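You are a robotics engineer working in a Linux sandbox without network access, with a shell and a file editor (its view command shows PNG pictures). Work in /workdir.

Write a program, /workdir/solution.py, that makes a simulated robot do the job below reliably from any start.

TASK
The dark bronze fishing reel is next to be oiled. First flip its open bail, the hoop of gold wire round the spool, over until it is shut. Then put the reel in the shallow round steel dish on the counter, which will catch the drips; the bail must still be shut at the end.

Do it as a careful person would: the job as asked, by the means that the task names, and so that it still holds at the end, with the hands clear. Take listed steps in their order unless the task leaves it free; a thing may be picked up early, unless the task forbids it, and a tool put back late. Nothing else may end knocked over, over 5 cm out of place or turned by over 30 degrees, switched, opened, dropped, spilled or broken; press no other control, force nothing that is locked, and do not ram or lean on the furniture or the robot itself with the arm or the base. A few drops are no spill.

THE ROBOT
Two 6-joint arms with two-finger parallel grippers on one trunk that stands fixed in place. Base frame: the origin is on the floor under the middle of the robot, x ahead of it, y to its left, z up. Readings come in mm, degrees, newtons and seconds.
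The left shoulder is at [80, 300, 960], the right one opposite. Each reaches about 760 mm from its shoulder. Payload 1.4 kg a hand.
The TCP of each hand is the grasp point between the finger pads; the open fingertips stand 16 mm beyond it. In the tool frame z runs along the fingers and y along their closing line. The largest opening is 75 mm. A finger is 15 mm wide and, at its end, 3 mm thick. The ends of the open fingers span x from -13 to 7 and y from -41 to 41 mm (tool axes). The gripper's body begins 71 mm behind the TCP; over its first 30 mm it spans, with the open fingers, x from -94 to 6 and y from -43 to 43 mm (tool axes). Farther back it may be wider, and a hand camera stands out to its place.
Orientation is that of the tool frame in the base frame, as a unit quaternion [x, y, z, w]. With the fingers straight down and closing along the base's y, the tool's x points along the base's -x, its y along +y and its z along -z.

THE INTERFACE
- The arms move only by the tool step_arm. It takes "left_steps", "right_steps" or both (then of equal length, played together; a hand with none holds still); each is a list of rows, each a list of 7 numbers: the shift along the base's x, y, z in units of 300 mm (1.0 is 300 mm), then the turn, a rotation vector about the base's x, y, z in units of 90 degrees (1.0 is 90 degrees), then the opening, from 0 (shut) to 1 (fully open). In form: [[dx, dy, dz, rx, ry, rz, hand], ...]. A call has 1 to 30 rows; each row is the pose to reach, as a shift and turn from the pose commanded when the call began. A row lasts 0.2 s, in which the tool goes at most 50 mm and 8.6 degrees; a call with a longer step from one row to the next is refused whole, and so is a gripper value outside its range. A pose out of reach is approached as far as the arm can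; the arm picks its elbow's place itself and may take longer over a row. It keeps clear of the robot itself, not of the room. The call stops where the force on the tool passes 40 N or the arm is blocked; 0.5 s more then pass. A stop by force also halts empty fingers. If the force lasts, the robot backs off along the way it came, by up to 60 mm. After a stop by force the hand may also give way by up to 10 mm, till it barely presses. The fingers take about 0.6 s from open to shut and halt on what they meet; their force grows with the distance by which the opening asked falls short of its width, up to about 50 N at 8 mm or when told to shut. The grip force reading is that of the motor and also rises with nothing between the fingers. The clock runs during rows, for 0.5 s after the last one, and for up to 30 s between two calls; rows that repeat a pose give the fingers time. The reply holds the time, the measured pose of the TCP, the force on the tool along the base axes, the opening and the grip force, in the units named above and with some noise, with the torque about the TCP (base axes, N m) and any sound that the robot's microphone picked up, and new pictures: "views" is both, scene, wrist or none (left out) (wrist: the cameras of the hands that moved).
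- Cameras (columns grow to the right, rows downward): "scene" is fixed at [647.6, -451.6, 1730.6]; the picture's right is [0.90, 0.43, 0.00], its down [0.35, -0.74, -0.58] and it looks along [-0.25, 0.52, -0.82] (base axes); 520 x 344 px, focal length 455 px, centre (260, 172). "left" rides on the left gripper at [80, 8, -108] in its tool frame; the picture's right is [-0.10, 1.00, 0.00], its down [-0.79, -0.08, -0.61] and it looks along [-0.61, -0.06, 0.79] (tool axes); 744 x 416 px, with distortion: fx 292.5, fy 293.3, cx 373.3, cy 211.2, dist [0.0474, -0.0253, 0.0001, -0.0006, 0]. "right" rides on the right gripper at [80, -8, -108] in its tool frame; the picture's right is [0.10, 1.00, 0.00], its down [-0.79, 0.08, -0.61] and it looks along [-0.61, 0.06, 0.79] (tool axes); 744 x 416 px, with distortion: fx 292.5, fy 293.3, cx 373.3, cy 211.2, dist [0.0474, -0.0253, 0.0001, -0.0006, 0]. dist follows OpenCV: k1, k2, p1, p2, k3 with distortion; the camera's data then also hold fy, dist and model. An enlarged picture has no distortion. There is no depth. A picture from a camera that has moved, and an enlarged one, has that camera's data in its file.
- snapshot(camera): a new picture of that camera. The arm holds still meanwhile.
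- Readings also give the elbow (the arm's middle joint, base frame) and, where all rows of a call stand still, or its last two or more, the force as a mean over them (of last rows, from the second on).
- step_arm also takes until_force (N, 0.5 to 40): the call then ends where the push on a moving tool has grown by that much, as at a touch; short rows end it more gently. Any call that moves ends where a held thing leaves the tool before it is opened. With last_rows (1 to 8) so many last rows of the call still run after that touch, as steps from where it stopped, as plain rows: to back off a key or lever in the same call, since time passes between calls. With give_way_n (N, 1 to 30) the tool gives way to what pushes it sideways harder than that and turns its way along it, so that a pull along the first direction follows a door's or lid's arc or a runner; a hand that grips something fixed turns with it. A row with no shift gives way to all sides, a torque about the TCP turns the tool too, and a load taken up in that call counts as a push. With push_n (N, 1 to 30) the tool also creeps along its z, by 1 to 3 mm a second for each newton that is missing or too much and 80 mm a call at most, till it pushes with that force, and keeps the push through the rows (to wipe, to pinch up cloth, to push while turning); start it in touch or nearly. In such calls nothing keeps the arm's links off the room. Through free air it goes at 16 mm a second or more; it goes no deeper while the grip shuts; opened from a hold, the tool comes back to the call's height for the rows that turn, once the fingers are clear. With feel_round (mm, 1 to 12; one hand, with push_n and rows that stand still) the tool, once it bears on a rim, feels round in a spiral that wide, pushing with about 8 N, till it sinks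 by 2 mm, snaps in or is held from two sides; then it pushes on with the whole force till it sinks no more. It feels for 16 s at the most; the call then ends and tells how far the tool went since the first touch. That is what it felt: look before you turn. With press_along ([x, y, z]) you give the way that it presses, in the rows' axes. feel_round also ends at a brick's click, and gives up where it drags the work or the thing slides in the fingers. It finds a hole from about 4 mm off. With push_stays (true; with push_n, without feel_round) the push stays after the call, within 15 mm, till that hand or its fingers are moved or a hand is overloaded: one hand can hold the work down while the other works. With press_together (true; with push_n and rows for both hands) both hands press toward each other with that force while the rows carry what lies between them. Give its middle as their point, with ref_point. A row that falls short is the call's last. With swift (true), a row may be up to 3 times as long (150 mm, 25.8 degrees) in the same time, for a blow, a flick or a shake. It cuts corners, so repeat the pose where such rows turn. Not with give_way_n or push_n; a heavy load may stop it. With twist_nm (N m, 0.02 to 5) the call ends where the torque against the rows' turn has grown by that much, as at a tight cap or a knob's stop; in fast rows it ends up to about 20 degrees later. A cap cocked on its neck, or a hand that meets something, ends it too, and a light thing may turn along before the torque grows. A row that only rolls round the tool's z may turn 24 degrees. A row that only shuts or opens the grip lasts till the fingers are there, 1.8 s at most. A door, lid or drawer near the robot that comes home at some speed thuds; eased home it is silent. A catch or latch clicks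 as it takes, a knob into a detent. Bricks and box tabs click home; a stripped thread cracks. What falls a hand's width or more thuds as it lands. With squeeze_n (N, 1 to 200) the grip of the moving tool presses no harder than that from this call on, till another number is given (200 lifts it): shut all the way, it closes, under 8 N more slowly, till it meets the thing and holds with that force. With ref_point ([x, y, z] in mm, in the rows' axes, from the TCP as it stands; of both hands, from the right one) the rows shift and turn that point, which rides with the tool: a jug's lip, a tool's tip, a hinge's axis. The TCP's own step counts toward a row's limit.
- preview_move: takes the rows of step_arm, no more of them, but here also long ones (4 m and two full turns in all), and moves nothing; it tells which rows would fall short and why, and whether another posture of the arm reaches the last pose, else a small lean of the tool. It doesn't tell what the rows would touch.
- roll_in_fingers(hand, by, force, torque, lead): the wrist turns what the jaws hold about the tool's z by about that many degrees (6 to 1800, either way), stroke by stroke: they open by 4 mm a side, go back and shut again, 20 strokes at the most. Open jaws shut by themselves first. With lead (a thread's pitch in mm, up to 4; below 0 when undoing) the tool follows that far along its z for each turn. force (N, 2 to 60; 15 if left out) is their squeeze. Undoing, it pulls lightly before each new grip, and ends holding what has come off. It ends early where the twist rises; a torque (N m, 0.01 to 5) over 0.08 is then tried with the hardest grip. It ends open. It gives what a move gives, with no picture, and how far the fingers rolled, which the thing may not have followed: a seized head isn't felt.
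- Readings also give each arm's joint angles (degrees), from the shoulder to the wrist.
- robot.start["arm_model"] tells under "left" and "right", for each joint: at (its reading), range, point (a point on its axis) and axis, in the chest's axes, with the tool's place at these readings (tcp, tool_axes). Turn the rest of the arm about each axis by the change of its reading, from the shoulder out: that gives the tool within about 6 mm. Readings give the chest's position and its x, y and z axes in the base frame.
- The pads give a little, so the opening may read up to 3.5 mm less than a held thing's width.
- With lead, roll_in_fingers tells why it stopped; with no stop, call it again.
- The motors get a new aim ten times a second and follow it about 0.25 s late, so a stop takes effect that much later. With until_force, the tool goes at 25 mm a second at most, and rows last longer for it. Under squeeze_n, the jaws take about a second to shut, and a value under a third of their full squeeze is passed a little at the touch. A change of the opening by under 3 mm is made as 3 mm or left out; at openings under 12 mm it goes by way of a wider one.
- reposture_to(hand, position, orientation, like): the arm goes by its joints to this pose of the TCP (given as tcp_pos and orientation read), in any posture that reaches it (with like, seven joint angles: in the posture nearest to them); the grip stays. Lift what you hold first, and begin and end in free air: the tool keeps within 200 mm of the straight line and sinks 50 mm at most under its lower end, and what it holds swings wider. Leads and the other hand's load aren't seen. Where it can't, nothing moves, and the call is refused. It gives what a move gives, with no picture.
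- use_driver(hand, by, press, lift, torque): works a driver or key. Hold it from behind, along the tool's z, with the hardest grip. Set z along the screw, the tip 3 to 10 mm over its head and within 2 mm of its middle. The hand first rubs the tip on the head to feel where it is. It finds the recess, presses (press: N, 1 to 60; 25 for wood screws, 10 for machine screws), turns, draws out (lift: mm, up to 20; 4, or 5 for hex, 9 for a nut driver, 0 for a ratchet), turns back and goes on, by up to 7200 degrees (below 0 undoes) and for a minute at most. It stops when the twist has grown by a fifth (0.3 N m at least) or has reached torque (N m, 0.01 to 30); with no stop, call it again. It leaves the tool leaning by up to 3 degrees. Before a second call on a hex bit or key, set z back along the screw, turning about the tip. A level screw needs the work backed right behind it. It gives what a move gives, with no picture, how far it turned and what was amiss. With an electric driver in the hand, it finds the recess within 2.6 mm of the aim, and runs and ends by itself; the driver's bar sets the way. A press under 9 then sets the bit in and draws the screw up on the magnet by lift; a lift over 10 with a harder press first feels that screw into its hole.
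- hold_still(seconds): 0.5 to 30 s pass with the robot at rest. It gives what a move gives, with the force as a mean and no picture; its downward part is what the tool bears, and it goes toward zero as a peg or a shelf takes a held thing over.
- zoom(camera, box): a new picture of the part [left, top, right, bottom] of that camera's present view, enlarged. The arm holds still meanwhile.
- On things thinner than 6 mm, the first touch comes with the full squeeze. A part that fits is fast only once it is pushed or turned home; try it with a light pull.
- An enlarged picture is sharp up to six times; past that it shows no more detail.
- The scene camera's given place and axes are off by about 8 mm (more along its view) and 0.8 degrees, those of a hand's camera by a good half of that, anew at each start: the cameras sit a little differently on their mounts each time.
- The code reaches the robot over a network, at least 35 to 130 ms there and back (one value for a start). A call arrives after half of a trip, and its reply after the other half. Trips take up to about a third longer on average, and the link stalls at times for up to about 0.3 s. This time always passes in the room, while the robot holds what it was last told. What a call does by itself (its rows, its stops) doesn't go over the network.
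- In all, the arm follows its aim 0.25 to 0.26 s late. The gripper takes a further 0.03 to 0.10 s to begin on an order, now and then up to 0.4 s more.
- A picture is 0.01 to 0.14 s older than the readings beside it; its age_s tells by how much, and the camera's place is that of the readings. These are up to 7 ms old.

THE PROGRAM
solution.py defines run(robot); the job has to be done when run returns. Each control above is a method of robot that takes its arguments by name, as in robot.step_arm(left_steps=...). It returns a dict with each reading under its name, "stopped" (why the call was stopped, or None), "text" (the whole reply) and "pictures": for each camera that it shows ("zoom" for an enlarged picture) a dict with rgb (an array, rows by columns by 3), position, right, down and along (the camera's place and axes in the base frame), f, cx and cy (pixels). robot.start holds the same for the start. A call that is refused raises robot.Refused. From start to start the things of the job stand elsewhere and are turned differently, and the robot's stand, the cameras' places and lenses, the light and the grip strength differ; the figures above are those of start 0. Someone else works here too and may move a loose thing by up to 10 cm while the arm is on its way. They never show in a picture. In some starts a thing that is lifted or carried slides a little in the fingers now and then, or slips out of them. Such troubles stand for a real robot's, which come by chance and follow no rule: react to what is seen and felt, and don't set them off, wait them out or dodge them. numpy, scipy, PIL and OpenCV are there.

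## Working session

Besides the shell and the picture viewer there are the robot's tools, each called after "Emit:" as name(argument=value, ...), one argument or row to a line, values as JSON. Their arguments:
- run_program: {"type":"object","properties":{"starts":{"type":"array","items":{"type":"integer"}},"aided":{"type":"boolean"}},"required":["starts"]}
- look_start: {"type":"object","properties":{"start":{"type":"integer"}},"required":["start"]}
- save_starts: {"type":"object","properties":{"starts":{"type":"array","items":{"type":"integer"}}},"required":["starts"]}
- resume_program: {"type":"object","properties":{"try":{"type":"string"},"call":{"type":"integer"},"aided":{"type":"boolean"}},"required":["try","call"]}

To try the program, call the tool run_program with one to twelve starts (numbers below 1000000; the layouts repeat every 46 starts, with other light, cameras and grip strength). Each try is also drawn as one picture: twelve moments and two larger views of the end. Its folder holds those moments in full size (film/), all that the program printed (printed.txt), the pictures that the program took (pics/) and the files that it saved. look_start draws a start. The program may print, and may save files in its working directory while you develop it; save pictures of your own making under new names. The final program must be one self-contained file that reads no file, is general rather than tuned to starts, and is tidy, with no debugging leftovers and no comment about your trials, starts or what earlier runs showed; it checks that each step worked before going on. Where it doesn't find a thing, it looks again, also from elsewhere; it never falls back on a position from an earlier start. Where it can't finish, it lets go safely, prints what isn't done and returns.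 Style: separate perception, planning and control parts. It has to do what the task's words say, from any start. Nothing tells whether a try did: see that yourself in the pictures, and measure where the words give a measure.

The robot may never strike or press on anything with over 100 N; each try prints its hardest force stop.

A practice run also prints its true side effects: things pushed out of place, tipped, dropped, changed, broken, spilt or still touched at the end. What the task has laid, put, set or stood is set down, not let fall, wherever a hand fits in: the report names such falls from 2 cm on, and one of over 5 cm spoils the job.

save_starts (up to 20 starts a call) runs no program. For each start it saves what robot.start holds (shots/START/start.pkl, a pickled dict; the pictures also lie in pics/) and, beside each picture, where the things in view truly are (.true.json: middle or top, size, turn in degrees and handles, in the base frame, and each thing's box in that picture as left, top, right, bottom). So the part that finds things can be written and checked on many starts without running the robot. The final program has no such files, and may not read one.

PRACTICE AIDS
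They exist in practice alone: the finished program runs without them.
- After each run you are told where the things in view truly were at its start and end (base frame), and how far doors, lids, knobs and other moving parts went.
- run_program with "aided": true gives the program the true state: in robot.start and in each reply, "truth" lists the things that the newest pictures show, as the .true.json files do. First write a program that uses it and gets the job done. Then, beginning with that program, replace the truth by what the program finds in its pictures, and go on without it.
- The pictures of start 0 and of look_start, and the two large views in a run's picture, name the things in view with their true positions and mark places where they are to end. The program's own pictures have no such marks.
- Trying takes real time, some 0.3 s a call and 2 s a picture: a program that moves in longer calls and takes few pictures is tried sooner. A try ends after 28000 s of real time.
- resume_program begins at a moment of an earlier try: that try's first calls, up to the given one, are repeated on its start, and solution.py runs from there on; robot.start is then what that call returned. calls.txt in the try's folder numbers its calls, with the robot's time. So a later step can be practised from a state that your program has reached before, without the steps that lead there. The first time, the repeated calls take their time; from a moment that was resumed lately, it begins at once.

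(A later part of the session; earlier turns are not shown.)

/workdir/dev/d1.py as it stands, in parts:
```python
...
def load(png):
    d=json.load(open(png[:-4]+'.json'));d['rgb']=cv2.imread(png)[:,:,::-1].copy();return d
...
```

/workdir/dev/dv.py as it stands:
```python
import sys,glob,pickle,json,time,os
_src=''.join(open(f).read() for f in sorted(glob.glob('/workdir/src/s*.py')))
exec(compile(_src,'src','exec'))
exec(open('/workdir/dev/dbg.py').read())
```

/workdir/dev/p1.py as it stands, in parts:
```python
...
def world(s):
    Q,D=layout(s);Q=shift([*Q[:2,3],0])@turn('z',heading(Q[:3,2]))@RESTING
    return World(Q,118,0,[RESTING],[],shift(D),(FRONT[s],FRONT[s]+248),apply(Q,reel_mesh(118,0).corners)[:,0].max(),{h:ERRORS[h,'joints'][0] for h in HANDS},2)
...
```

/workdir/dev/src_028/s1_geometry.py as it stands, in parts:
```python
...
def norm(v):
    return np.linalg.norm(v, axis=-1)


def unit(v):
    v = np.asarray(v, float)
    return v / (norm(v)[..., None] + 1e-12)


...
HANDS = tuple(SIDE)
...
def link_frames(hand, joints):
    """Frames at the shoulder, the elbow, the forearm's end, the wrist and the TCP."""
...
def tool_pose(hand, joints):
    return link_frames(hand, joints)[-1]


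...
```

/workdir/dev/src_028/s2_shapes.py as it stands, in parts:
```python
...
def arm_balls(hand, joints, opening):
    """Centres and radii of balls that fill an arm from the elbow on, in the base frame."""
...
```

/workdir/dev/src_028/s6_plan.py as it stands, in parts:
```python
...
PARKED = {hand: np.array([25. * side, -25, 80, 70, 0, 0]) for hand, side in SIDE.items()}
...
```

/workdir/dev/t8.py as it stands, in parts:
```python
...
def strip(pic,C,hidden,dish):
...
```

```bash
cd /workdir; grep -v set_grip runs/028_start212/notes.txt | cut -c1-130 | head -60; grep -B3 -A3 FAIL runs/028_start210/notes.txt | cut -c1-130; sed -n '/pick_up/,/choose/p' runs/028_start216/notes.txt | head -22 | cut -c1-130
```

```text
c0 t0 survey 
c6 t10 find scene reel
c9 t27 find left reel
   #0 c11 left left 0.89 262 ok  d  
   #1 c12 left reel 0.66 1063 ok bail 118 0 d [ -0.   -0.5   0.8 -27.5  28.5   0.1] 
c14 t39 find scene dish
   #2 c16 scene dish 0.16 580 FAIL  d [0. 0. 0. 0. 0. 0.] 
   #3 c17 scene dish 0.26 652 FAIL  d [0. 0. 0. 0. 0. 0.] 
c19 t46 find left dish
   #4 c21 left left 0.89 238 ok  d  
   #5 c22 left dish 0.48 438 ok  d [-0.  -0.1  0.  -4.6  5.9  0.1] 
c25 t53 choose_step 
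c25 t53 inspect right reel
   #6 c29 right right 0.76 223 ok  d  
   #7 c30 right reel 0.62 1077 ok bail 118 0 d [0.  0.1 2.5 8.1 0.6 0. ] 
c30 t85 flip Fr(19,23)
   #8 c33 right right 0.74 256 ok  d  
   #9 c34 right reel 0.59 1122 ok bail 118 0 d [ 0.   0.1 -0.1  0.5 -1.1 -0.1] 
c38 t103 back_out 
c40 t106 survey 
   #11 c44 scene reel 0.09 722 FAIL  d [0. 0. 0. 0. 0. 0.] 
c44 t114 find scene reel
   #13 c45 scene reel 0.07 833 FAIL  d [0. 0. 0. 0. 0. 0.] 
   #14 c49 left reel 0.64 1071 ok bail 0 0 d [-0.2 -0.2 -0.1 -0.5  0.4  0. ] 
   #15 c52 scene dish 0.00 0 FAIL  d [0. 0. 0. 0. 0. 0.] 
c52 t149 find scene dish
   #16 c53 scene dish 0.00 0 FAIL  d [0. 0. 0. 0. 0. 0.] 
   #17 c55 scene dish 0.15 604 FAIL  d [0. 0. 0. 0. 0. 0.] 
   #18 c56 scene dish 0.25 660 FAIL  d [0. 0. 0. 0. 0. 0.] 
   #19 c59 left dish 0.47 459 ok  d [ 0.  -0.  -0.   0.1  0.5  0. ] 
c61 t163 choose_step 
c61 t163 inspect right dish
   #20 c64 right dish 0.59 732 ok  d [ -0.2  -0.   -0.    0.7 -11.4  -0.2] 
c64 t171 inspect right reel
   #21 c67 right reel 0.70 1018 ok bail 0 0 d [ 0.1  0.1  0.6 -0.6  2.1  0.7] 
c67 t176 pick_up Lr(20,45)
   #22 c70 right reel 0.65 1015 ok bail 0 0 d [ 0.1  0.1  0.1 -0.1  0.3  0. ] 
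c79 t192 deliver 
   #23 c81 right reel 0.57 985 ok bail 0 0 d [ 0.2  0.1  0.2 -0.1  0.5  0.2] 
   #24 c84 right dish 0.42 241 ok  d [ 0.   0.  -0.   0.7 -0.3  0. ] 
   #25 c86 right reel 0.55 978 ok bail 0 0 d [-0.   0.2 -0.1 -0.3 -0.1 -0.2] 
c86 t204 set_down (array([ 478.7, -226. ,  961. ]), array([  0.5,  -0.3,   0.1,   0.8,   1. , -33.7]))
c93 t214 back_out 
c95 t217 survey 
   #27 c98 scene reel 0.00 0 FAIL  d [0. 0. 0. 0. 0. 0.] 
c98 t222 find scene reel
   #29 c99 scene reel 0.00 0 FAIL  d [0. 0. 0. 0. 0. 0.] 
   #30 c103 left reel 0.64 645 ok bail 0 0 d [ 0.2 -0.7 -0.7  0.3 -0.1  0.3] 
   #31 c106 scene dish 0.00 0 FAIL  d [0. 0. 0. 0. 0. 0.] 
c106 t254 find scene dish
   #32 c107 scene dish 0.00 0 FAIL  d [0. 0. 0. 0. 0. 0.] 
   #33 c109 scene dish 0.16 596 FAIL  d [0. 0. 0. 0. 0. 0.] 
   #34 c110 scene dish 0.26 659 FAIL  d [0. 0. 0. 0. 0. 0.] 
   #35 c113 left dish 0.51 338 ok  d [-0.1  0.  -0.   0.3  1.4 -0. ] 
   #14 c69 scene dish 0.62 683 ok  d [ 0.  -0.  -0.  -0.2 -0.   0. ] 
c69 t152 choose_step 
c69 t152 inspect right dish
   #15 c72 right dish 0.10 686 FAIL  d [0. 0. 0. 0. 0. 0.] 
c72 t159 find right dish
   #16 c73 right dish 0.35 389 FAIL  d [0. 0. 0. 0. 0. 0.] 
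   #17 c75 right dish 0.17 537 FAIL  d [0. 0. 0. 0. 0. 0.] 
   #18 c76 right dish 0.50 408 ok  d [ -0.   -0.1  -0.  -24.4 -11.9   0.1] 
c76 t159 inspect right reel
   #19 c79 right reel 0.61 1053 ok bail 0 0 d [ 0.3  0.3  0.1 -2.8 -0.5  0.5] 
c15 t54 pick_up Sl(-97,25)
   #4 c18 left left 0.91 245 ok  d  
   #6 c19 left reel 0.56 839 ok  d [ 0.3 -0.   0.3 -0.3  1.5  0.1] 
c26 t73 set_grip (('left', 0), array([577.6, 118.9, 964.2]))
c29 t76 deliver 
   #7 c31 left reel 0.48 737 ok  d [ 2.   0.1  5.2  0.9  2.7 -2. ] 
   #8 c35 left reel 0.45 727 ok  d [ 0.1  0.4 -0.   0.1 -0.6 -0.3] 
c35 t90 set_down (array([531.8, 200. , 957. ]), array([ -0.1,  -0.8,  -0.4,   1.4,  -1.7, -31.8]))
c43 t102 set_grip (('left', 75.0), array([523.7, 199.9, 966.3]))
c44 t103 back_out 
c44 t103 set_grip (('left', 75.0), array([523.7, 199.3, 966.1]))
c46 t106 survey 
   #10 c49 scene reel 0.67 800 ok bail 118 14 d [ 0.5 -0.2 -0.1 -1.4 -3.4  0.4] 
   #11 c50 scene dish 0.69 667 ok  d [ 0.  -0.  -0.   0.  -0.2  0. ] 
c50 t115 choose_step 
c79 t191 pick_up Ll(-64,40)
   #20 c82 left reel 0.67 1010 ok bail 0 14 d [-0.1 -0.   0.1  0.  -0.2 -0.1] 
c88 t203 set_grip (('left', 0), array([513.1, 184.1, 992.4]))
c91 t207 deliver 
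   #21 c93 left reel 0.62 946 ok bail 0 14 d [-0.8  0.3  0.4  1.5  0.7  0.3] 
   #22 c96 left dish 0.48 140 ok  d [-0.   0.   0.   0.4 -0.2 -0. ] 
   #23 c98 left reel 0.61 924 ok bail 0 14 d [-0.1 -0.2  0.1 -0.   0.2 -0.3] 
```

View /workdir/runs/028_start212/fits0.png

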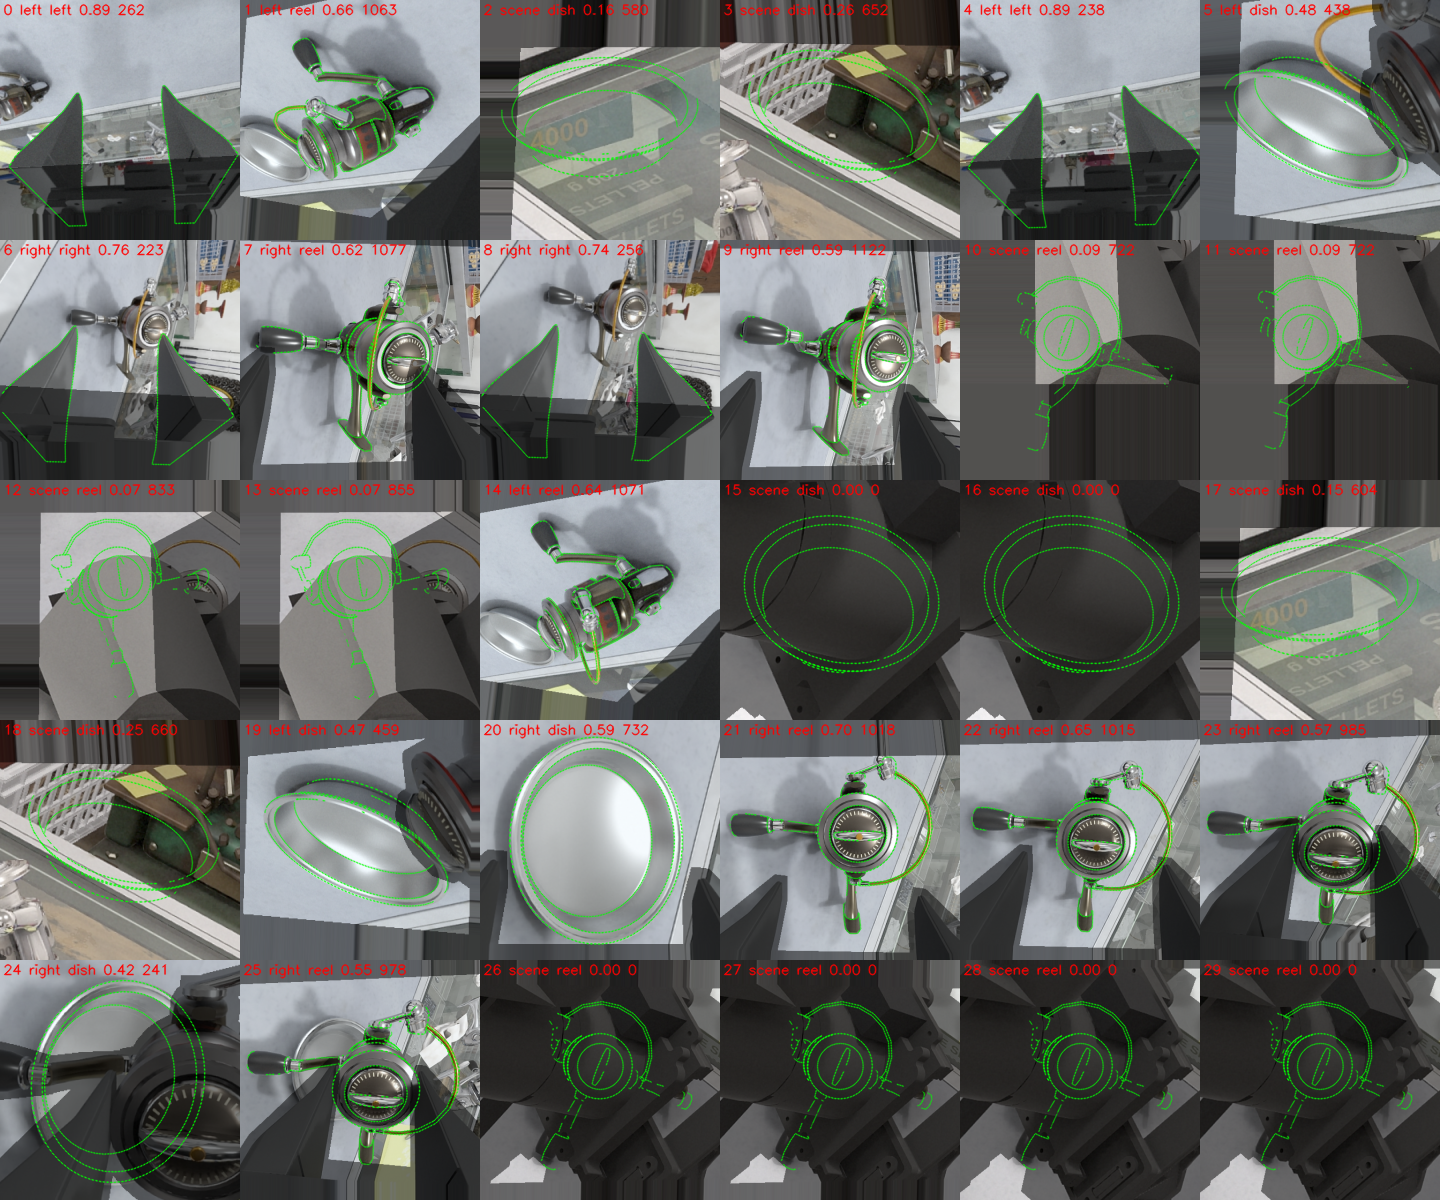

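View /workdir/runs/028_start212/film.png

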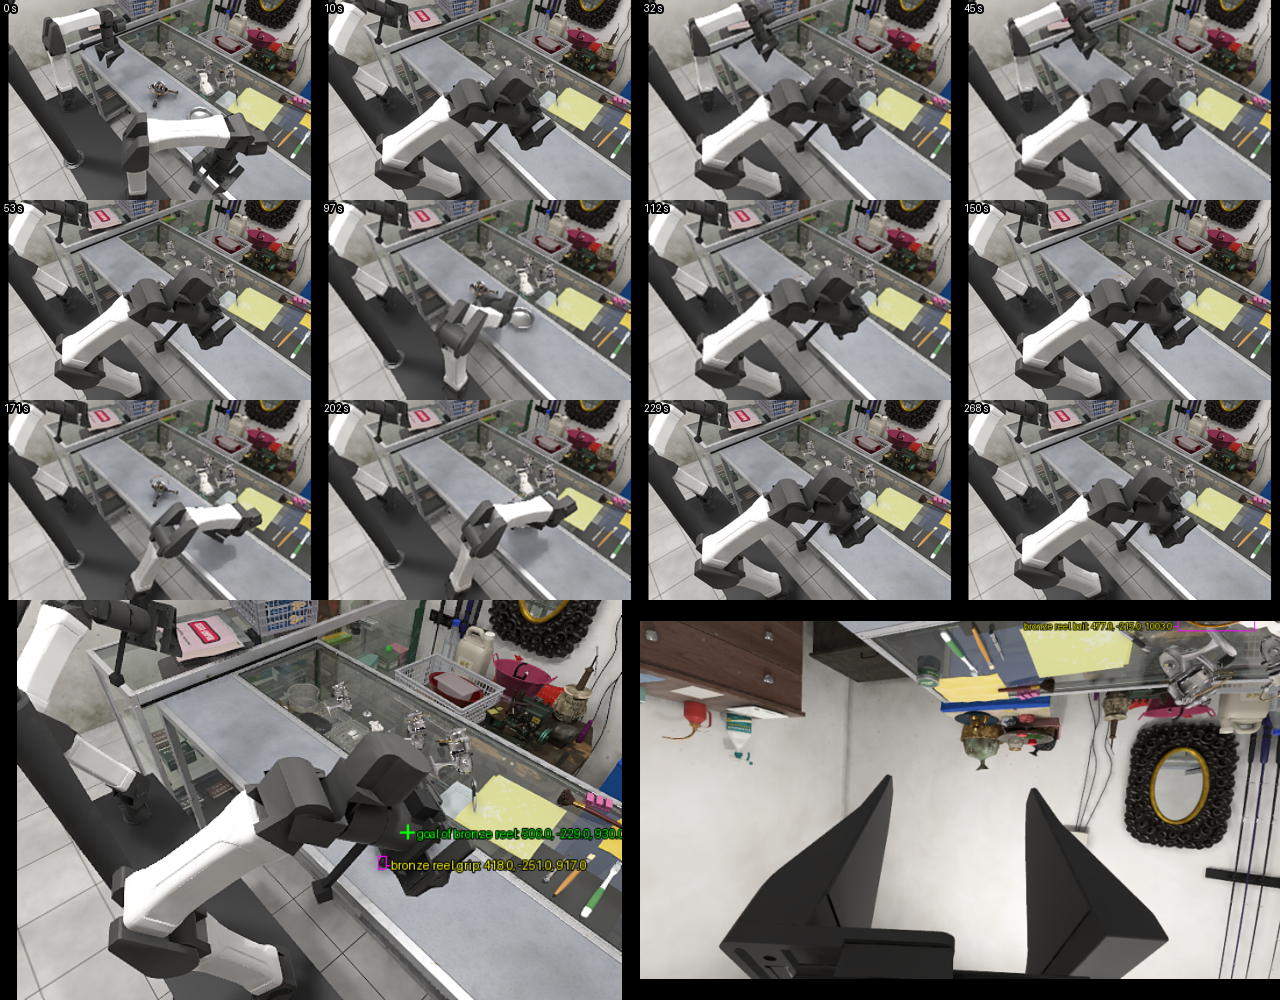

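```bash
cd /workdir; cat > /tmp/g.py <<'EOF'
exec(open('/workdir/dev/p1.py').read().split("if __name__")[0])
def hidden(cam,h,q,pts):
    c,r=arm_balls(h,q,75);s,e=link_frames(h,q)[:2];c=np.r_[c,np.linspace(s[:3,3],e[:3,3],5)];r=np.r_[r,[50]*5]
    d=unit(pts-cam);rel=c-cam;t=d@rel.T;perp=np.sqrt(np.maximum(0,(rel*rel).sum(1)-t*t))
    return ((perp<r+5)&(t>0)).any(1).mean(),(norm(rel)-r).min()
for s in range(46):
    st=pickle.load(open(f'shots/{s}/start.pkl','rb'));cam=np.array(st['pictures']['scene']['position']);w=world(s)
    pts=np.array([[x,y,920] for x in np.arange(w.strip[0]+30,w.strip[1]+60,30) for y in range(-350,351,30)])
    print(s,cam.round(),*['%s %.2f %.0f'%(h,*hidden(cam,h,PARKED[h],pts)) for h in HANDS])
print(tool_pose('right',PARKED['right']))
EOF
OMP_NUM_THREADS=1 python3 /tmp/g.py
```

```text
0 [ 648. -452. 1731.] left 0.00 948 right 0.00 506
1 [ 281. -578. 1815.] left 0.00 940 right 0.00 425
2 [ 659.  489. 1641.] left 0.00 475 right 0.00 957
3 [ 941. -465. 1599.] left 0.00 1067 right 0.00 702
4 [ 125.  535. 1663.] left 0.19 281 right 0.00 783
5 [1036.  404. 1538.] left 0.00 766 right 0.00 1072
6 [ -39. -727. 2034.] left 0.00 1082 right 0.17 725
7 [ 669. -635. 1727.] left 0.00 1112 right 0.00 575
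8 [ 586. -782. 2106.] left 0.00 1357 right 0.00 853
9 [ 993.  413. 1575.] left 0.00 737 right 0.00 1057
10 [ 971. -176. 1788.] left 0.00 966 right 0.00 829
11 [ 559.  586. 1623.] left 0.00 419 right 0.00 998
12 [1063.   73. 1721.] left 0.00 901 right 0.00 956
13 [1515.  191. 1659.] left 0.00 1269 right 0.00 1371
14 [ 142. -517. 1803.] left 0.00 830 right 0.06 393
15 [1009.  354. 1628.] left 0.00 769 right 0.00 1041
16 [1178.   91. 1602.] left 0.00 956 right 0.00 1020
17 [1132. -341. 1531.] left 0.00 1099 right 0.00 856
18 [1049.  176. 1538.] left 0.00 797 right 0.00 938
19 [ 827.  332. 1767.] left 0.00 672 right 0.00 962
20 [ 654.  687. 1560.] left 0.00 515 right 0.00 1111
21 [ 590. -700. 1737.] left 0.00 1140 right 0.00 558
22 [ 256.  616. 1573.] left 0.00 259 right 0.00 885
23 [1240.   10. 1577.] left 0.00 1031 right 0.00 1037
24 [ 676. -769. 1554.] left 0.00 1193 right 0.00 572
25 [1534.  -76. 1667.] left 0.00 1349 right 0.00 1309
26 [1046. -563. 1592.] left 0.00 1205 right 0.00 817
27 [  89.  558. 2034.] left 0.00 631 right 0.00 973
28 [ 171.  472. 1721.] left 0.06 298 right 0.00 769
29 [ 723. -613. 1668.] left 0.00 1098 right 0.00 580
30 [ 911. -162. 1754.] left 0.00 901 right 0.00 766
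31 [ 443.  574. 1699.] left 0.00 383 right 0.00 968
32 [1057.   28. 1728.] left 0.00 914 right 0.00 935
33 [  -9.  342. 1732.] left 0.10 337 right 0.00 606
34 [ -23.  568. 2037.] left 0.11 660 right 0.00 960
35 [ 159. -620. 1751.] left 0.00 900 right 0.08 392
36 [ 626. -494. 1719.] left 0.00 971 right 0.00 491
37 [ 444. -699. 1571.] left 0.00 1050 right 0.00 391
38 [ 991. -618. 1547.] left 0.00 1205 right 0.00 768
39 [1000. -297. 1715.] left 0.00 1026 right 0.00 800
40 [  582. -1035.  1828.] left 0.00 1456 right 0.00 826
41 [1096.   34. 1526.] left 0.00 879 right 0.00 906
42 [1197.   51. 1655.] left 0.00 1000 right 0.00 1035
43 [ 896. -101. 1729.] left 0.00 846 right 0.00 759
44 [ 516. -659. 1793.] left 0.00 1096 right 0.00 528
45 [   5.  721. 1859.] left 0.00 571 right 0.00 994
[[  -0.5    0.4    0.7  283.2]
 [   0.2    0.9   -0.3 -404.1]
 [  -0.8    0.    -0.6 1215.1]
 [   0.     0.     0.     1. ]]
```

```bash
cd /workdir; ls; ls dev src; wc -l src/*.py; cat dev/mk.sh
```

```text
__pycache__
dev
pics
runs
shots
solution.py
src
start0
viz
dev:
bundle.py
c1.py
d1.py
d2.py
d3.py
d4.py
d5.py
dbg.py
dv.py
e1.py
e2.py
e3.py
ed.py
err.py
errfit.py
fing.py
fit0.pkl
fit1.pkl
frame.py
g.py
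k1.py
k2.py
l1.py
lay.py
lib.py
mk.sh
model0.py
model1.py
mont.py
p1.py
p2.py
p3.py
p4.py
rect.py
s6_old.py
servo.py
servo2.py
sheet.py
sim.py
src_022
src_024
src_025
src_028
t1.py
t10.py
t11.py
t12.py
t13.py
t14.py
t15.py
t16.py
t17.py
t18.py
t2.py
t3.py
t4.py
t5.py
t6.py
t7.py
t8.py
t9.py
top.py
v9.py
vis.py
w0.py
w1.py
x0.py
x1.py
x2.py
x3.py

src:
s1_geometry.py
s2_shapes.py
s3_vision.py
s4_belief.py
s5_eyes.py
s6_plan.py
s7_control.py
s8_job.py
  169 src/s1_geometry.py
  223 src/s2_shapes.py
  221 src/s3_vision.py
  117 src/s4_belief.py
  218 src/s5_eyes.py
  448 src/s6_plan.py
  119 src/s7_control.py
  310 src/s8_job.py
 1825 total
#!/bin/bash
# mk.sh: final build; mk.sh w0 [more]: with the development wrapper
cd /workdir; extra=""; [ $# -gt 0 ] && extra=dev/dbg.py; for n in "$@"; do extra="$extra dev/$n.py"; done
cat src/s[1-8]*.py $extra > solution.py; python3 -m py_compile solution.py
```

```bash
cd /workdir; cat src/s8_job.py; cat src/s7_control.py
```

```text
# ======================================================================================
# The job
# ======================================================================================

MOST_STEPS, MOST_REPEATS = 30, 4
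EMPTY = 4.  # shut fingers that are no farther apart hold nothing
PROPPED = 10.  # a hand that stays this far over its goal is held up by something
OVERLOOK = np.array([0., 10, 70, 80, 0, 0])  # a posture high over all things, the camera facing the counter


class Job:
    """Surveys the counter, takes the best step, and goes on so until the job is seen to be done."""

    def __init__(self, robot):
        self.robot, self.belief = robot, Belief()
        self.arms, self.eyes = Arms(robot, self.belief), Eyes(robot, self.belief)
        self.strip, self.farthest, self.attitudes, self.visited, self.setbacks = None, 0., [RESTING], [], 0
        self.engaged = None  # the hand that has reached in, and the opening with which it gets out
        self.grasp = None

    # ---- Knowing the state of things

    def world(self):
        belief = self.belief
        offsets = {hand: belief.part((hand, 'joints')) for hand in HANDS}
        leeway = 5 if belief.holder else min(2 + self.setbacks, 5)
        return World(belief.place('reel'), belief.bail, belief.rotor, self.attitudes, self.visited,
                     belief.place('dish'), self.strip, self.farthest, offsets, leeway)

    def planner(self):
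        return Planner(self.world(), self.setbacks)

    def height_of(self, reel):
        """How far over the counter the reel's lowest point is in this pose."""
        return gap_to_counter(apply(reel, self.belief.mesh('reel').corners), 0)

    def check_on(self, name, *cameras):
        """Whether one of the cameras sees the thing where it is believed to be."""
        self.belief.doubt(name, UNMOVED[name])
        return any(self.eyes.look(camera, name) for camera in cameras)

    def locate(self, name):
        """Look where the thing was, then all over the counter, then from above with each free hand."""
        belief, arms = self.belief, self.arms
        if name in belief.anchors and self.check_on(name, 'scene') or self.eyes.find('scene', name):
            return True
        for hand in HANDS:
            if hand != belief.holder:
                for yaw in (-12, -42):
                    arms.swing(hand, OVERLOOK + [yaw * SIDE[hand], 0, 0, 0, 0, 0])
                    found = name in belief.anchors and self.check_on(name, hand) or self.eyes.find(hand, name)
                    if found:
                        break
                arms.swing(hand, PARKED[hand])
                if found:
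                    return True
        return False

    def survey(self):
        """With both hands out of the way, make sure of the reel, its bail and the dish."""
        belief = self.belief
        for hand in HANDS:
            self.park(hand)
        if not self.locate('reel'):
            raise Setback('the reel is not to be seen')
        if not self.locate('dish') and 'dish' not in belief.anchors:
            raise Setback('the dish is not to be seen')
        self.strip = self.strip or self.eyes.plain_strip()
        reel = belief.place('reel')
        points = apply(reel, belief.mesh('reel').corners)
        self.farthest, self.attitudes = max(self.farthest, points[:, 0].max()), [RESTING]
        if angle_between(reel[2, :3], RESTING[2, :3]) > 30 and gap_to_dish(self.world(), points, 0) > 0:
            self.attitudes.append(shift(reel[:3, 3] * [-1, -1, 0]) @ reel)
        for hand in sorted(HANDS, key=lambda hand: -SIDE[hand] * reel[1, 3]):
            if not self.eyes.bail_seen:
                yaw = heading(reel[:3, 3] - ARM_ROOT[hand])
                self.inspect(hand, 'reel', OVERLOOK + [yaw, 0, 0, 0, 0, 0])
                self.park(hand)

    def inspect(self, hand, name, near):
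        """Look closely at a thing with the hand's camera, from a posture near the given one."""
        belief = self.belief
        postures = viewpoints(self.world(), hand, apply(belief.place(name), belief.mesh(name).corners[::20]), near)
        if not len(postures):
            raise Setback(f'there is no place from which to look at the {name}')
        self.travel(hand, postures[9 * self.setbacks % len(postures)])
        if not (self.check_on(name, hand) or self.eyes.find(hand, name) or self.check_on(name, 'scene')):
            raise Setback(f'the {name} is not where it was')

    def choose_step(self):
        """Plan, let the hand that is to act look closely, and plan again with what it has seen."""
        informed = set()
        while True:
            step = self.planner().next_step()[1]
            if step is None:
                raise Setback('neither hand gets at the reel')
            if step.hand in informed:
                return step
            informed.add(step.hand)
            if isinstance(step, Move) and step.carry.into_dish:
                self.inspect(step.hand, 'dish', joint_angles(step.hand, backed(step.carry.end, STAND_OFF)))
            tool = self.belief.place('reel') @ (step.stroke[0] if isinstance(step, Flip) else step.grasp.pose)
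            self.inspect(step.hand, 'reel', joint_angles(step.hand, backed(tool, STAND_OFF)))

    # ---- Getting about

    def travel(self, hand, posture):
        """Take the arm along a free way to a posture, the other arm being parked."""
        if abs(posture - PARKED[hand]).max() > 0:
            self.park(HANDS[hand == HANDS[0]])
        way = route(self.world(), hand, self.arms.posture(hand), posture, self.arms.grips[hand])
        if way is None:
            raise Setback('there is no free way for the arm')
        self.arms.follow(hand, tool_pose(hand, way), FAST)
        self.arms.rest()

    def park(self, hand):
        if abs(self.arms.posture(hand) - PARKED[hand]).max() < 8:
            return
        if self.strip:
            self.travel(hand, PARKED[hand])
        else:
            tool = self.belief.tool(hand)
            self.arms.follow(hand, [shift([-30, 0, max(0, COUNTER + 100 - tool[2, 3])]) @ tool], FAST)
            self.arms.swing(hand, PARKED[hand])
        self.arms.take_bearings(hand)
        if self.arms.grips[hand] < FULL_OPENING - 5:
            self.arms.set_grip(hand, FULL_OPENING)

    def reach_in(self, hand, goal, opening):
        """Bring the tool straight in to a pose in the reel's frame, after a last look at the reel."""
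        belief, arms = self.belief, self.arms
        if 0 < opening < FULL_OPENING:
            arms.set_grip(hand, opening)
        self.travel(hand, joint_angles(hand, backed(belief.place('reel') @ goal, STAND_OFF)))
        if not self.check_on('reel', hand, 'scene'):
            self.eyes.find(hand, 'reel')
            raise Setback('the reel is not where it was')
        if opening == 0:
            arms.set_grip(hand, 0)
        self.engaged, self.eyes.bail_seen = (hand, opening), False
        for back in (25, 0):
            tool = backed(belief.place('reel') @ goal, back)
            arms.follow(hand, [tool], SLOW)
            arms.settle(hand, tool)

    def back_out(self):
        """Let go, and draw the fingers straight back from the reel."""
        belief, arms, (hand, opening) = self.belief, self.arms, self.engaged
        arms.set_grip(hand, opening)
        belief.doubt('reel', NUDGED['reel'])
        arms.follow(hand, [backed(belief.tool(hand), STAND_OFF)], SLOW, bearing=0.)
        self.engaged = None

    # ---- Acting on the reel

    def flip(self, hand, stroke):
        self.reach_in(hand, stroke[0], 0)
        self.arms.follow(hand, self.belief.place('reel') @ stroke[1:], SLOW)
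        self.belief.bail = BAIL_SHUT

    def pick_up(self, hand, grasp):
        belief, arms = self.belief, self.arms
        self.reach_in(hand, grasp.pose, grasp.hold.opening)
        reel = belief.place('reel')
        arms.set_grip(hand, 0)
        if abs(belief.openings[hand] - grasp.hold.width) > 5:
            raise Setback('the fingers missed their hold')
        self.grasp = grasp
        belief.assume('reel', reel, (2, 2, 2, 1, 1, 1), holder=hand)
        self.lift(hand)

    def lift(self, hand):
        """Take up the reel's weight, and raise it to the height for carrying."""
        tool, height = self.belief.tool(hand), self.height_of(self.belief.place('reel'))
        self.arms.follow(hand, [raised(tool, 3)], SLOW, bearing=1.)
        self.arms.settle(hand, raised(tool, CARRY_HEIGHT - height), tolerance=13, pace=CARRYING)

    def still_holds(self, hand):
        """Feel and see how the reel now sits in the fingers; tells whether it is still held well."""
        belief = self.belief
        self.arms.rest()
        if abs(belief.openings[hand] - self.grasp.hold.width) > 6:
            return False
        belief.doubt('reel', SETTLED)
        if self.eyes.look(hand, 'reel'):
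            return True
        belief.doubt('reel', SLID)
        return any(self.eyes.look(camera, 'reel', margin=35) for camera in (hand, 'scene'))

    def deliver(self, hand):
        """Carry the reel to the best place, and lower it once it is seen to hover over that."""
        belief, arms = self.belief, self.arms
        if hand in arms.adrift and belief.openings[hand] > EMPTY:
            arms.take_bearings(hand)
            self.lift(hand)
        for legs in range(5):
            if not self.still_holds(hand):
                self.put_down(hand)
                raise Setback('the reel has slipped')
            carry = self.planner().carry_in_hand(hand, belief.tool(hand), self.grasp)
            if carry is None:
                break
            if legs and len(between(belief.tool(hand), carry.way[-1], 25, 10)) == 1:
                return self.set_down(hand, carry)
            arms.follow(hand, carry.way, CARRYING)
            arms.rest()
            if carry.into_dish and not (self.check_on('dish', hand, 'scene') or self.eyes.find(hand, 'dish')):
                self.locate('dish')
        self.put_down(hand)
        raise Setback('no place was found to which the reel can be carried')

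    def first_touch(self, hand, tool):
        """The pose, this one or above it if the reel hangs askew, at which the reel meets the counter."""
        reel = tool @ inverse(self.belief.tool(hand)) @ self.belief.place('reel')
        return raised(tool, max(0, -self.height_of(reel) - 4))

    def set_down(self, hand, carry):
        hover = raised(self.first_touch(hand, carry.end), 12)
        self.arms.follow(hand, carry.way, CARRYING)
        self.arms.follow(hand, [hover], SLOW)
        self.arms.settle(hand, hover, tolerance=.9)
        self.belief.doubt('dish', NUDGED['dish'])
        self.let_go(hand, carry.end, carry.target)
        self.visited.append(carry.target)

    def put_down(self, hand):
        """Set down whatever the fingers still hold right where it is, keeping the hand off the dish."""
        belief, tool = self.belief, self.belief.tool(hand)
        reel = tool @ inverse(self.grasp.pose)
        height = self.height_of(reel)
        if belief.openings[hand] > EMPTY:
            ends = (raised(tool, -drop) for drop in np.arange(height, 0, -3))
            free = (end for end in ends if room_beside_dish(self.world(), end, self.grasp.hold.opening) > 2)
            self.let_go(hand, next(free, tool), raised(reel, -height))
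        else:
            self.arms.lose_bearings(hand)
            self.arms.take_bearings(hand)
        belief.assume('reel', raised(reel, -height), ANY_WAY_UP)

    def let_go(self, hand, tool, place):
        """Lower the reel till its weight is off the hand, then open and stay with it as it settles.

        A reel that props the hand up is first held loosely, so that it pivots down as the hand sinks.
        """
        arms = self.arms
        arms.follow(hand, [self.first_touch(hand, tool)], SLOW)
        if self.belief.tool(hand)[2, 3] > tool[2, 3] + PROPPED:
            arms.set_grip(hand, 0, LOOSE)
            arms.settle(hand, tool, tolerance=5)
        arms.go_limp(hand, pressing=3)
        arms.go_limp(hand)
        self.belief.assume('reel', place, (3, 3, 4, 7, 7, 2))
        arms.set_grip(hand, self.grasp.hold.opening)
        arms.settle(hand, tool, tolerance=5)

    # ---- The whole

    def left_to_do(self):
        if not self.strip:
            return ['finding the reel and the dish']
        world = self.world()
        return ([] if world.bail == BAIL_SHUT else ['shutting the bail']) + (
            [] if lies_in_dish(world) else ['putting the reel in the dish'])

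    def advance(self):
        """Take one step; tells whether it turned out that none was left."""
        belief = self.belief
        if belief.holder:
            self.deliver(belief.holder)
        if self.engaged:
            self.back_out()
        self.survey()
        if not self.left_to_do():
            return True
        step = self.choose_step()
        if isinstance(step, Flip):
            self.flip(step.hand, step.stroke)
        else:
            self.pick_up(step.hand, step.grasp)
        return False

    def give_up(self):
        with contextlib.suppress(Setback, self.robot.Refused):
            if self.belief.holder:
                self.put_down(self.belief.holder)
            if self.engaged:
                self.back_out()
            for hand in HANDS:
                self.park(hand)
        print('Not done:', ' and '.join(self.left_to_do()) or 'making sure that the reel lies in the dish')


def run(robot):
    job, troubles = Job(robot), []
    for _ in range(MOST_STEPS):
        try:
            if job.advance():
                print('Done: the bail is shut and the reel lies in the dish.')
                return
            troubles.clear()
        except (Setback, robot.Refused) as setback:
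            print('Setback:', setback)
            job.setbacks += 1
            troubles.append(str(setback))
            if troubles.count(troubles[-1]) == MOST_REPEATS:
                break
    job.give_up()


# ======================================================================================
# Control
# ======================================================================================

FAST, CARRYING, SLOW = (32, 6), (16, 4), (7, 3)  # mm and degrees a row
LONGEST_ROW, MOST_ROWS = (48, 8.3), 30
FIRM, LOOSE = 200, 9  # newtons of squeeze: no limit, and such that the reel is held but can pivot
FRICTION_LAG = np.array([.25, .55, .55, .45, .3, .35])  # degrees that a moving joint trails by


class Setback(Exception):
    """Something did not go as planned."""


class Arms:
    """Moves the tools to true poses, allowing for joint errors, friction and the reel's weight."""

    def __init__(self, robot, belief):
        self.robot, self.belief = robot, belief
        self.note(robot.start)
        self.grips = {hand: belief.openings[hand] for hand in HANDS}
        self.commands = {hand: tool_pose(hand, belief.joints[hand]) for hand in HANDS}
        self.bearing = dict.fromkeys(HANDS, 0.)
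        self.adrift = set()  # hands whose commanded pose is only roughly known since a stop

    def note(self, reply):
        for hand in HANDS:
            rotation = Rotation.from_quat(reply[hand + '_orientation']).as_matrix()
            self.belief.joints[hand] = joint_angles(hand, pose(rotation, reply[hand + '_tcp_pos']))
            self.belief.openings[hand] = reply[hand + '_opening']

    def posture(self, hand):
        return joint_angles(hand, self.belief.tool(hand))

    def droop(self, hand, joints):
        """How far each joint gives under the whole weight of the reel in this hand."""
        if self.belief.holder != hand:
            return np.zeros_like(joints)
        point = apply(inverse(self.belief.tool(hand)) @ self.belief.place('reel'), REEL_MASS_CENTRE)
        heights = apply(tool_pose(hand, joints[..., None, :] + np.eye(7, 6, -1) * .1), point)[..., 2]
        return DROOP * (heights[..., 1:] - heights[..., :1]) / np.radians(.1)

    def command(self, hand, aims, **options):
        """Send the motors through these poses."""
        rows = [self.commands[hand]]
        for target in aims:
            rows += list(between(rows[-1], target, *LONGEST_ROW))
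        grip = float(np.clip(self.grips[hand] / FULL_OPENING, 0, 1))
        for first in range(1, len(rows), MOST_ROWS):
            batch = rows[first:first + MOST_ROWS]
            steps = [difference(self.commands[hand], row) for row in batch]
            steps = [[*map(float, step[3:] / 300), *map(float, step[:3] / 90), grip] for step in steps]
            reply = self.robot.step_arm(**{hand + '_steps': steps}, **options)
            self.note(reply)
            if reply['stopped'] or 'out of reach' in reply['text']:
                self.lose_bearings(hand)
                raise Setback(f"the {hand} arm stopped short: {reply['stopped'] or 'out of reach'}")
            self.commands[hand] = batch[-1]

    def follow(self, hand, way, pace, bearing=None):
        """Move the tool through true poses, ending with this share of the reel's weight borne."""
        joints = self.belief.joints[hand]
        rows = [tool_pose(hand, joints)]
        targets = tool_pose(hand, self.belief.readings_at(hand, np.asarray(way)))
        for target, following in zip(targets, [*targets[1:], None]):
            if following is None or len(between(rows[-1], following, *pace)) > 1:
                rows += list(between(rows[-1], target, *pace))
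        rows = joint_angles(hand, np.array(rows))
        bearing = self.bearing[hand] if bearing is None else bearing
        droops = np.linspace(self.bearing[hand], bearing, len(rows))[:, None] * self.droop(hand, rows)
        lags = [joint_angles(hand, self.commands[hand]) - joints - droops[0]]
        for step in np.diff(rows, axis=0):
            lags.append(lags[-1] + (FRICTION_LAG * np.sign(step) - lags[-1]) * np.minimum(1, abs(step) / 2))
        self.bearing[hand] = bearing
        aims = np.clip(rows + droops + lags, JOINT_MIN + .5, JOINT_MAX - .5)
        self.command(hand, tool_pose(hand, aims[1:]))

    def swing(self, hand, posture):
        """Move straight, joint by joint, to a posture; for use high above all things."""
        self.follow(hand, tool_pose(hand, joint_line(self.posture(hand), posture)), FAST)
        self.rest()

    def settle(self, hand, target, tolerance=1.3, pace=SLOW):
        """Make up for what the tool still lags until it stands at the target."""
        for _ in range(3):
            miss = difference(self.belief.tool(hand), target)
            if max(norm(miss[3:]), norm(miss[:3])) < tolerance:
                break
            self.follow(hand, [target], pace)

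    def go_limp(self, hand, pressing=0.):
        """Aim the motors at where the tool is (or that much lower), so that it carries nothing."""
        self.bearing[hand] = 0.
        target = raised(tool_pose(hand, self.belief.joints[hand]), -pressing)
        self.command(hand, between(self.commands[hand], target, *SLOW))

    def lose_bearings(self, hand):
        """After a stop or a lost load, the motors aim at about where the tool is."""
        self.commands[hand], self.bearing[hand] = tool_pose(hand, self.belief.joints[hand]), 0.
        self.adrift.add(hand)

    def set_grip(self, hand, opening, squeeze=FIRM):
        self.grips[hand] = opening
        self.command(hand, [self.commands[hand]] * 2, squeeze_n=squeeze)

    def take_bearings(self, hand):
        """Make the commanded pose known again, by aiming the motors at just where the tool is."""
        if hand in self.adrift:
            self.adrift.remove(hand)
            now = self.robot.hold_still(seconds=.5)
            self.note(now)
            self.robot.reposture_to(hand=hand, position=now[hand + '_tcp_pos'],
                                    orientation=now[hand + '_orientation'], like=now[hand + '_joint angles'])
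            self.commands[hand] = tool_pose(hand, self.belief.joints[hand])

    def rest(self, seconds=.5):
        self.note(self.robot.hold_still(seconds=seconds))
```

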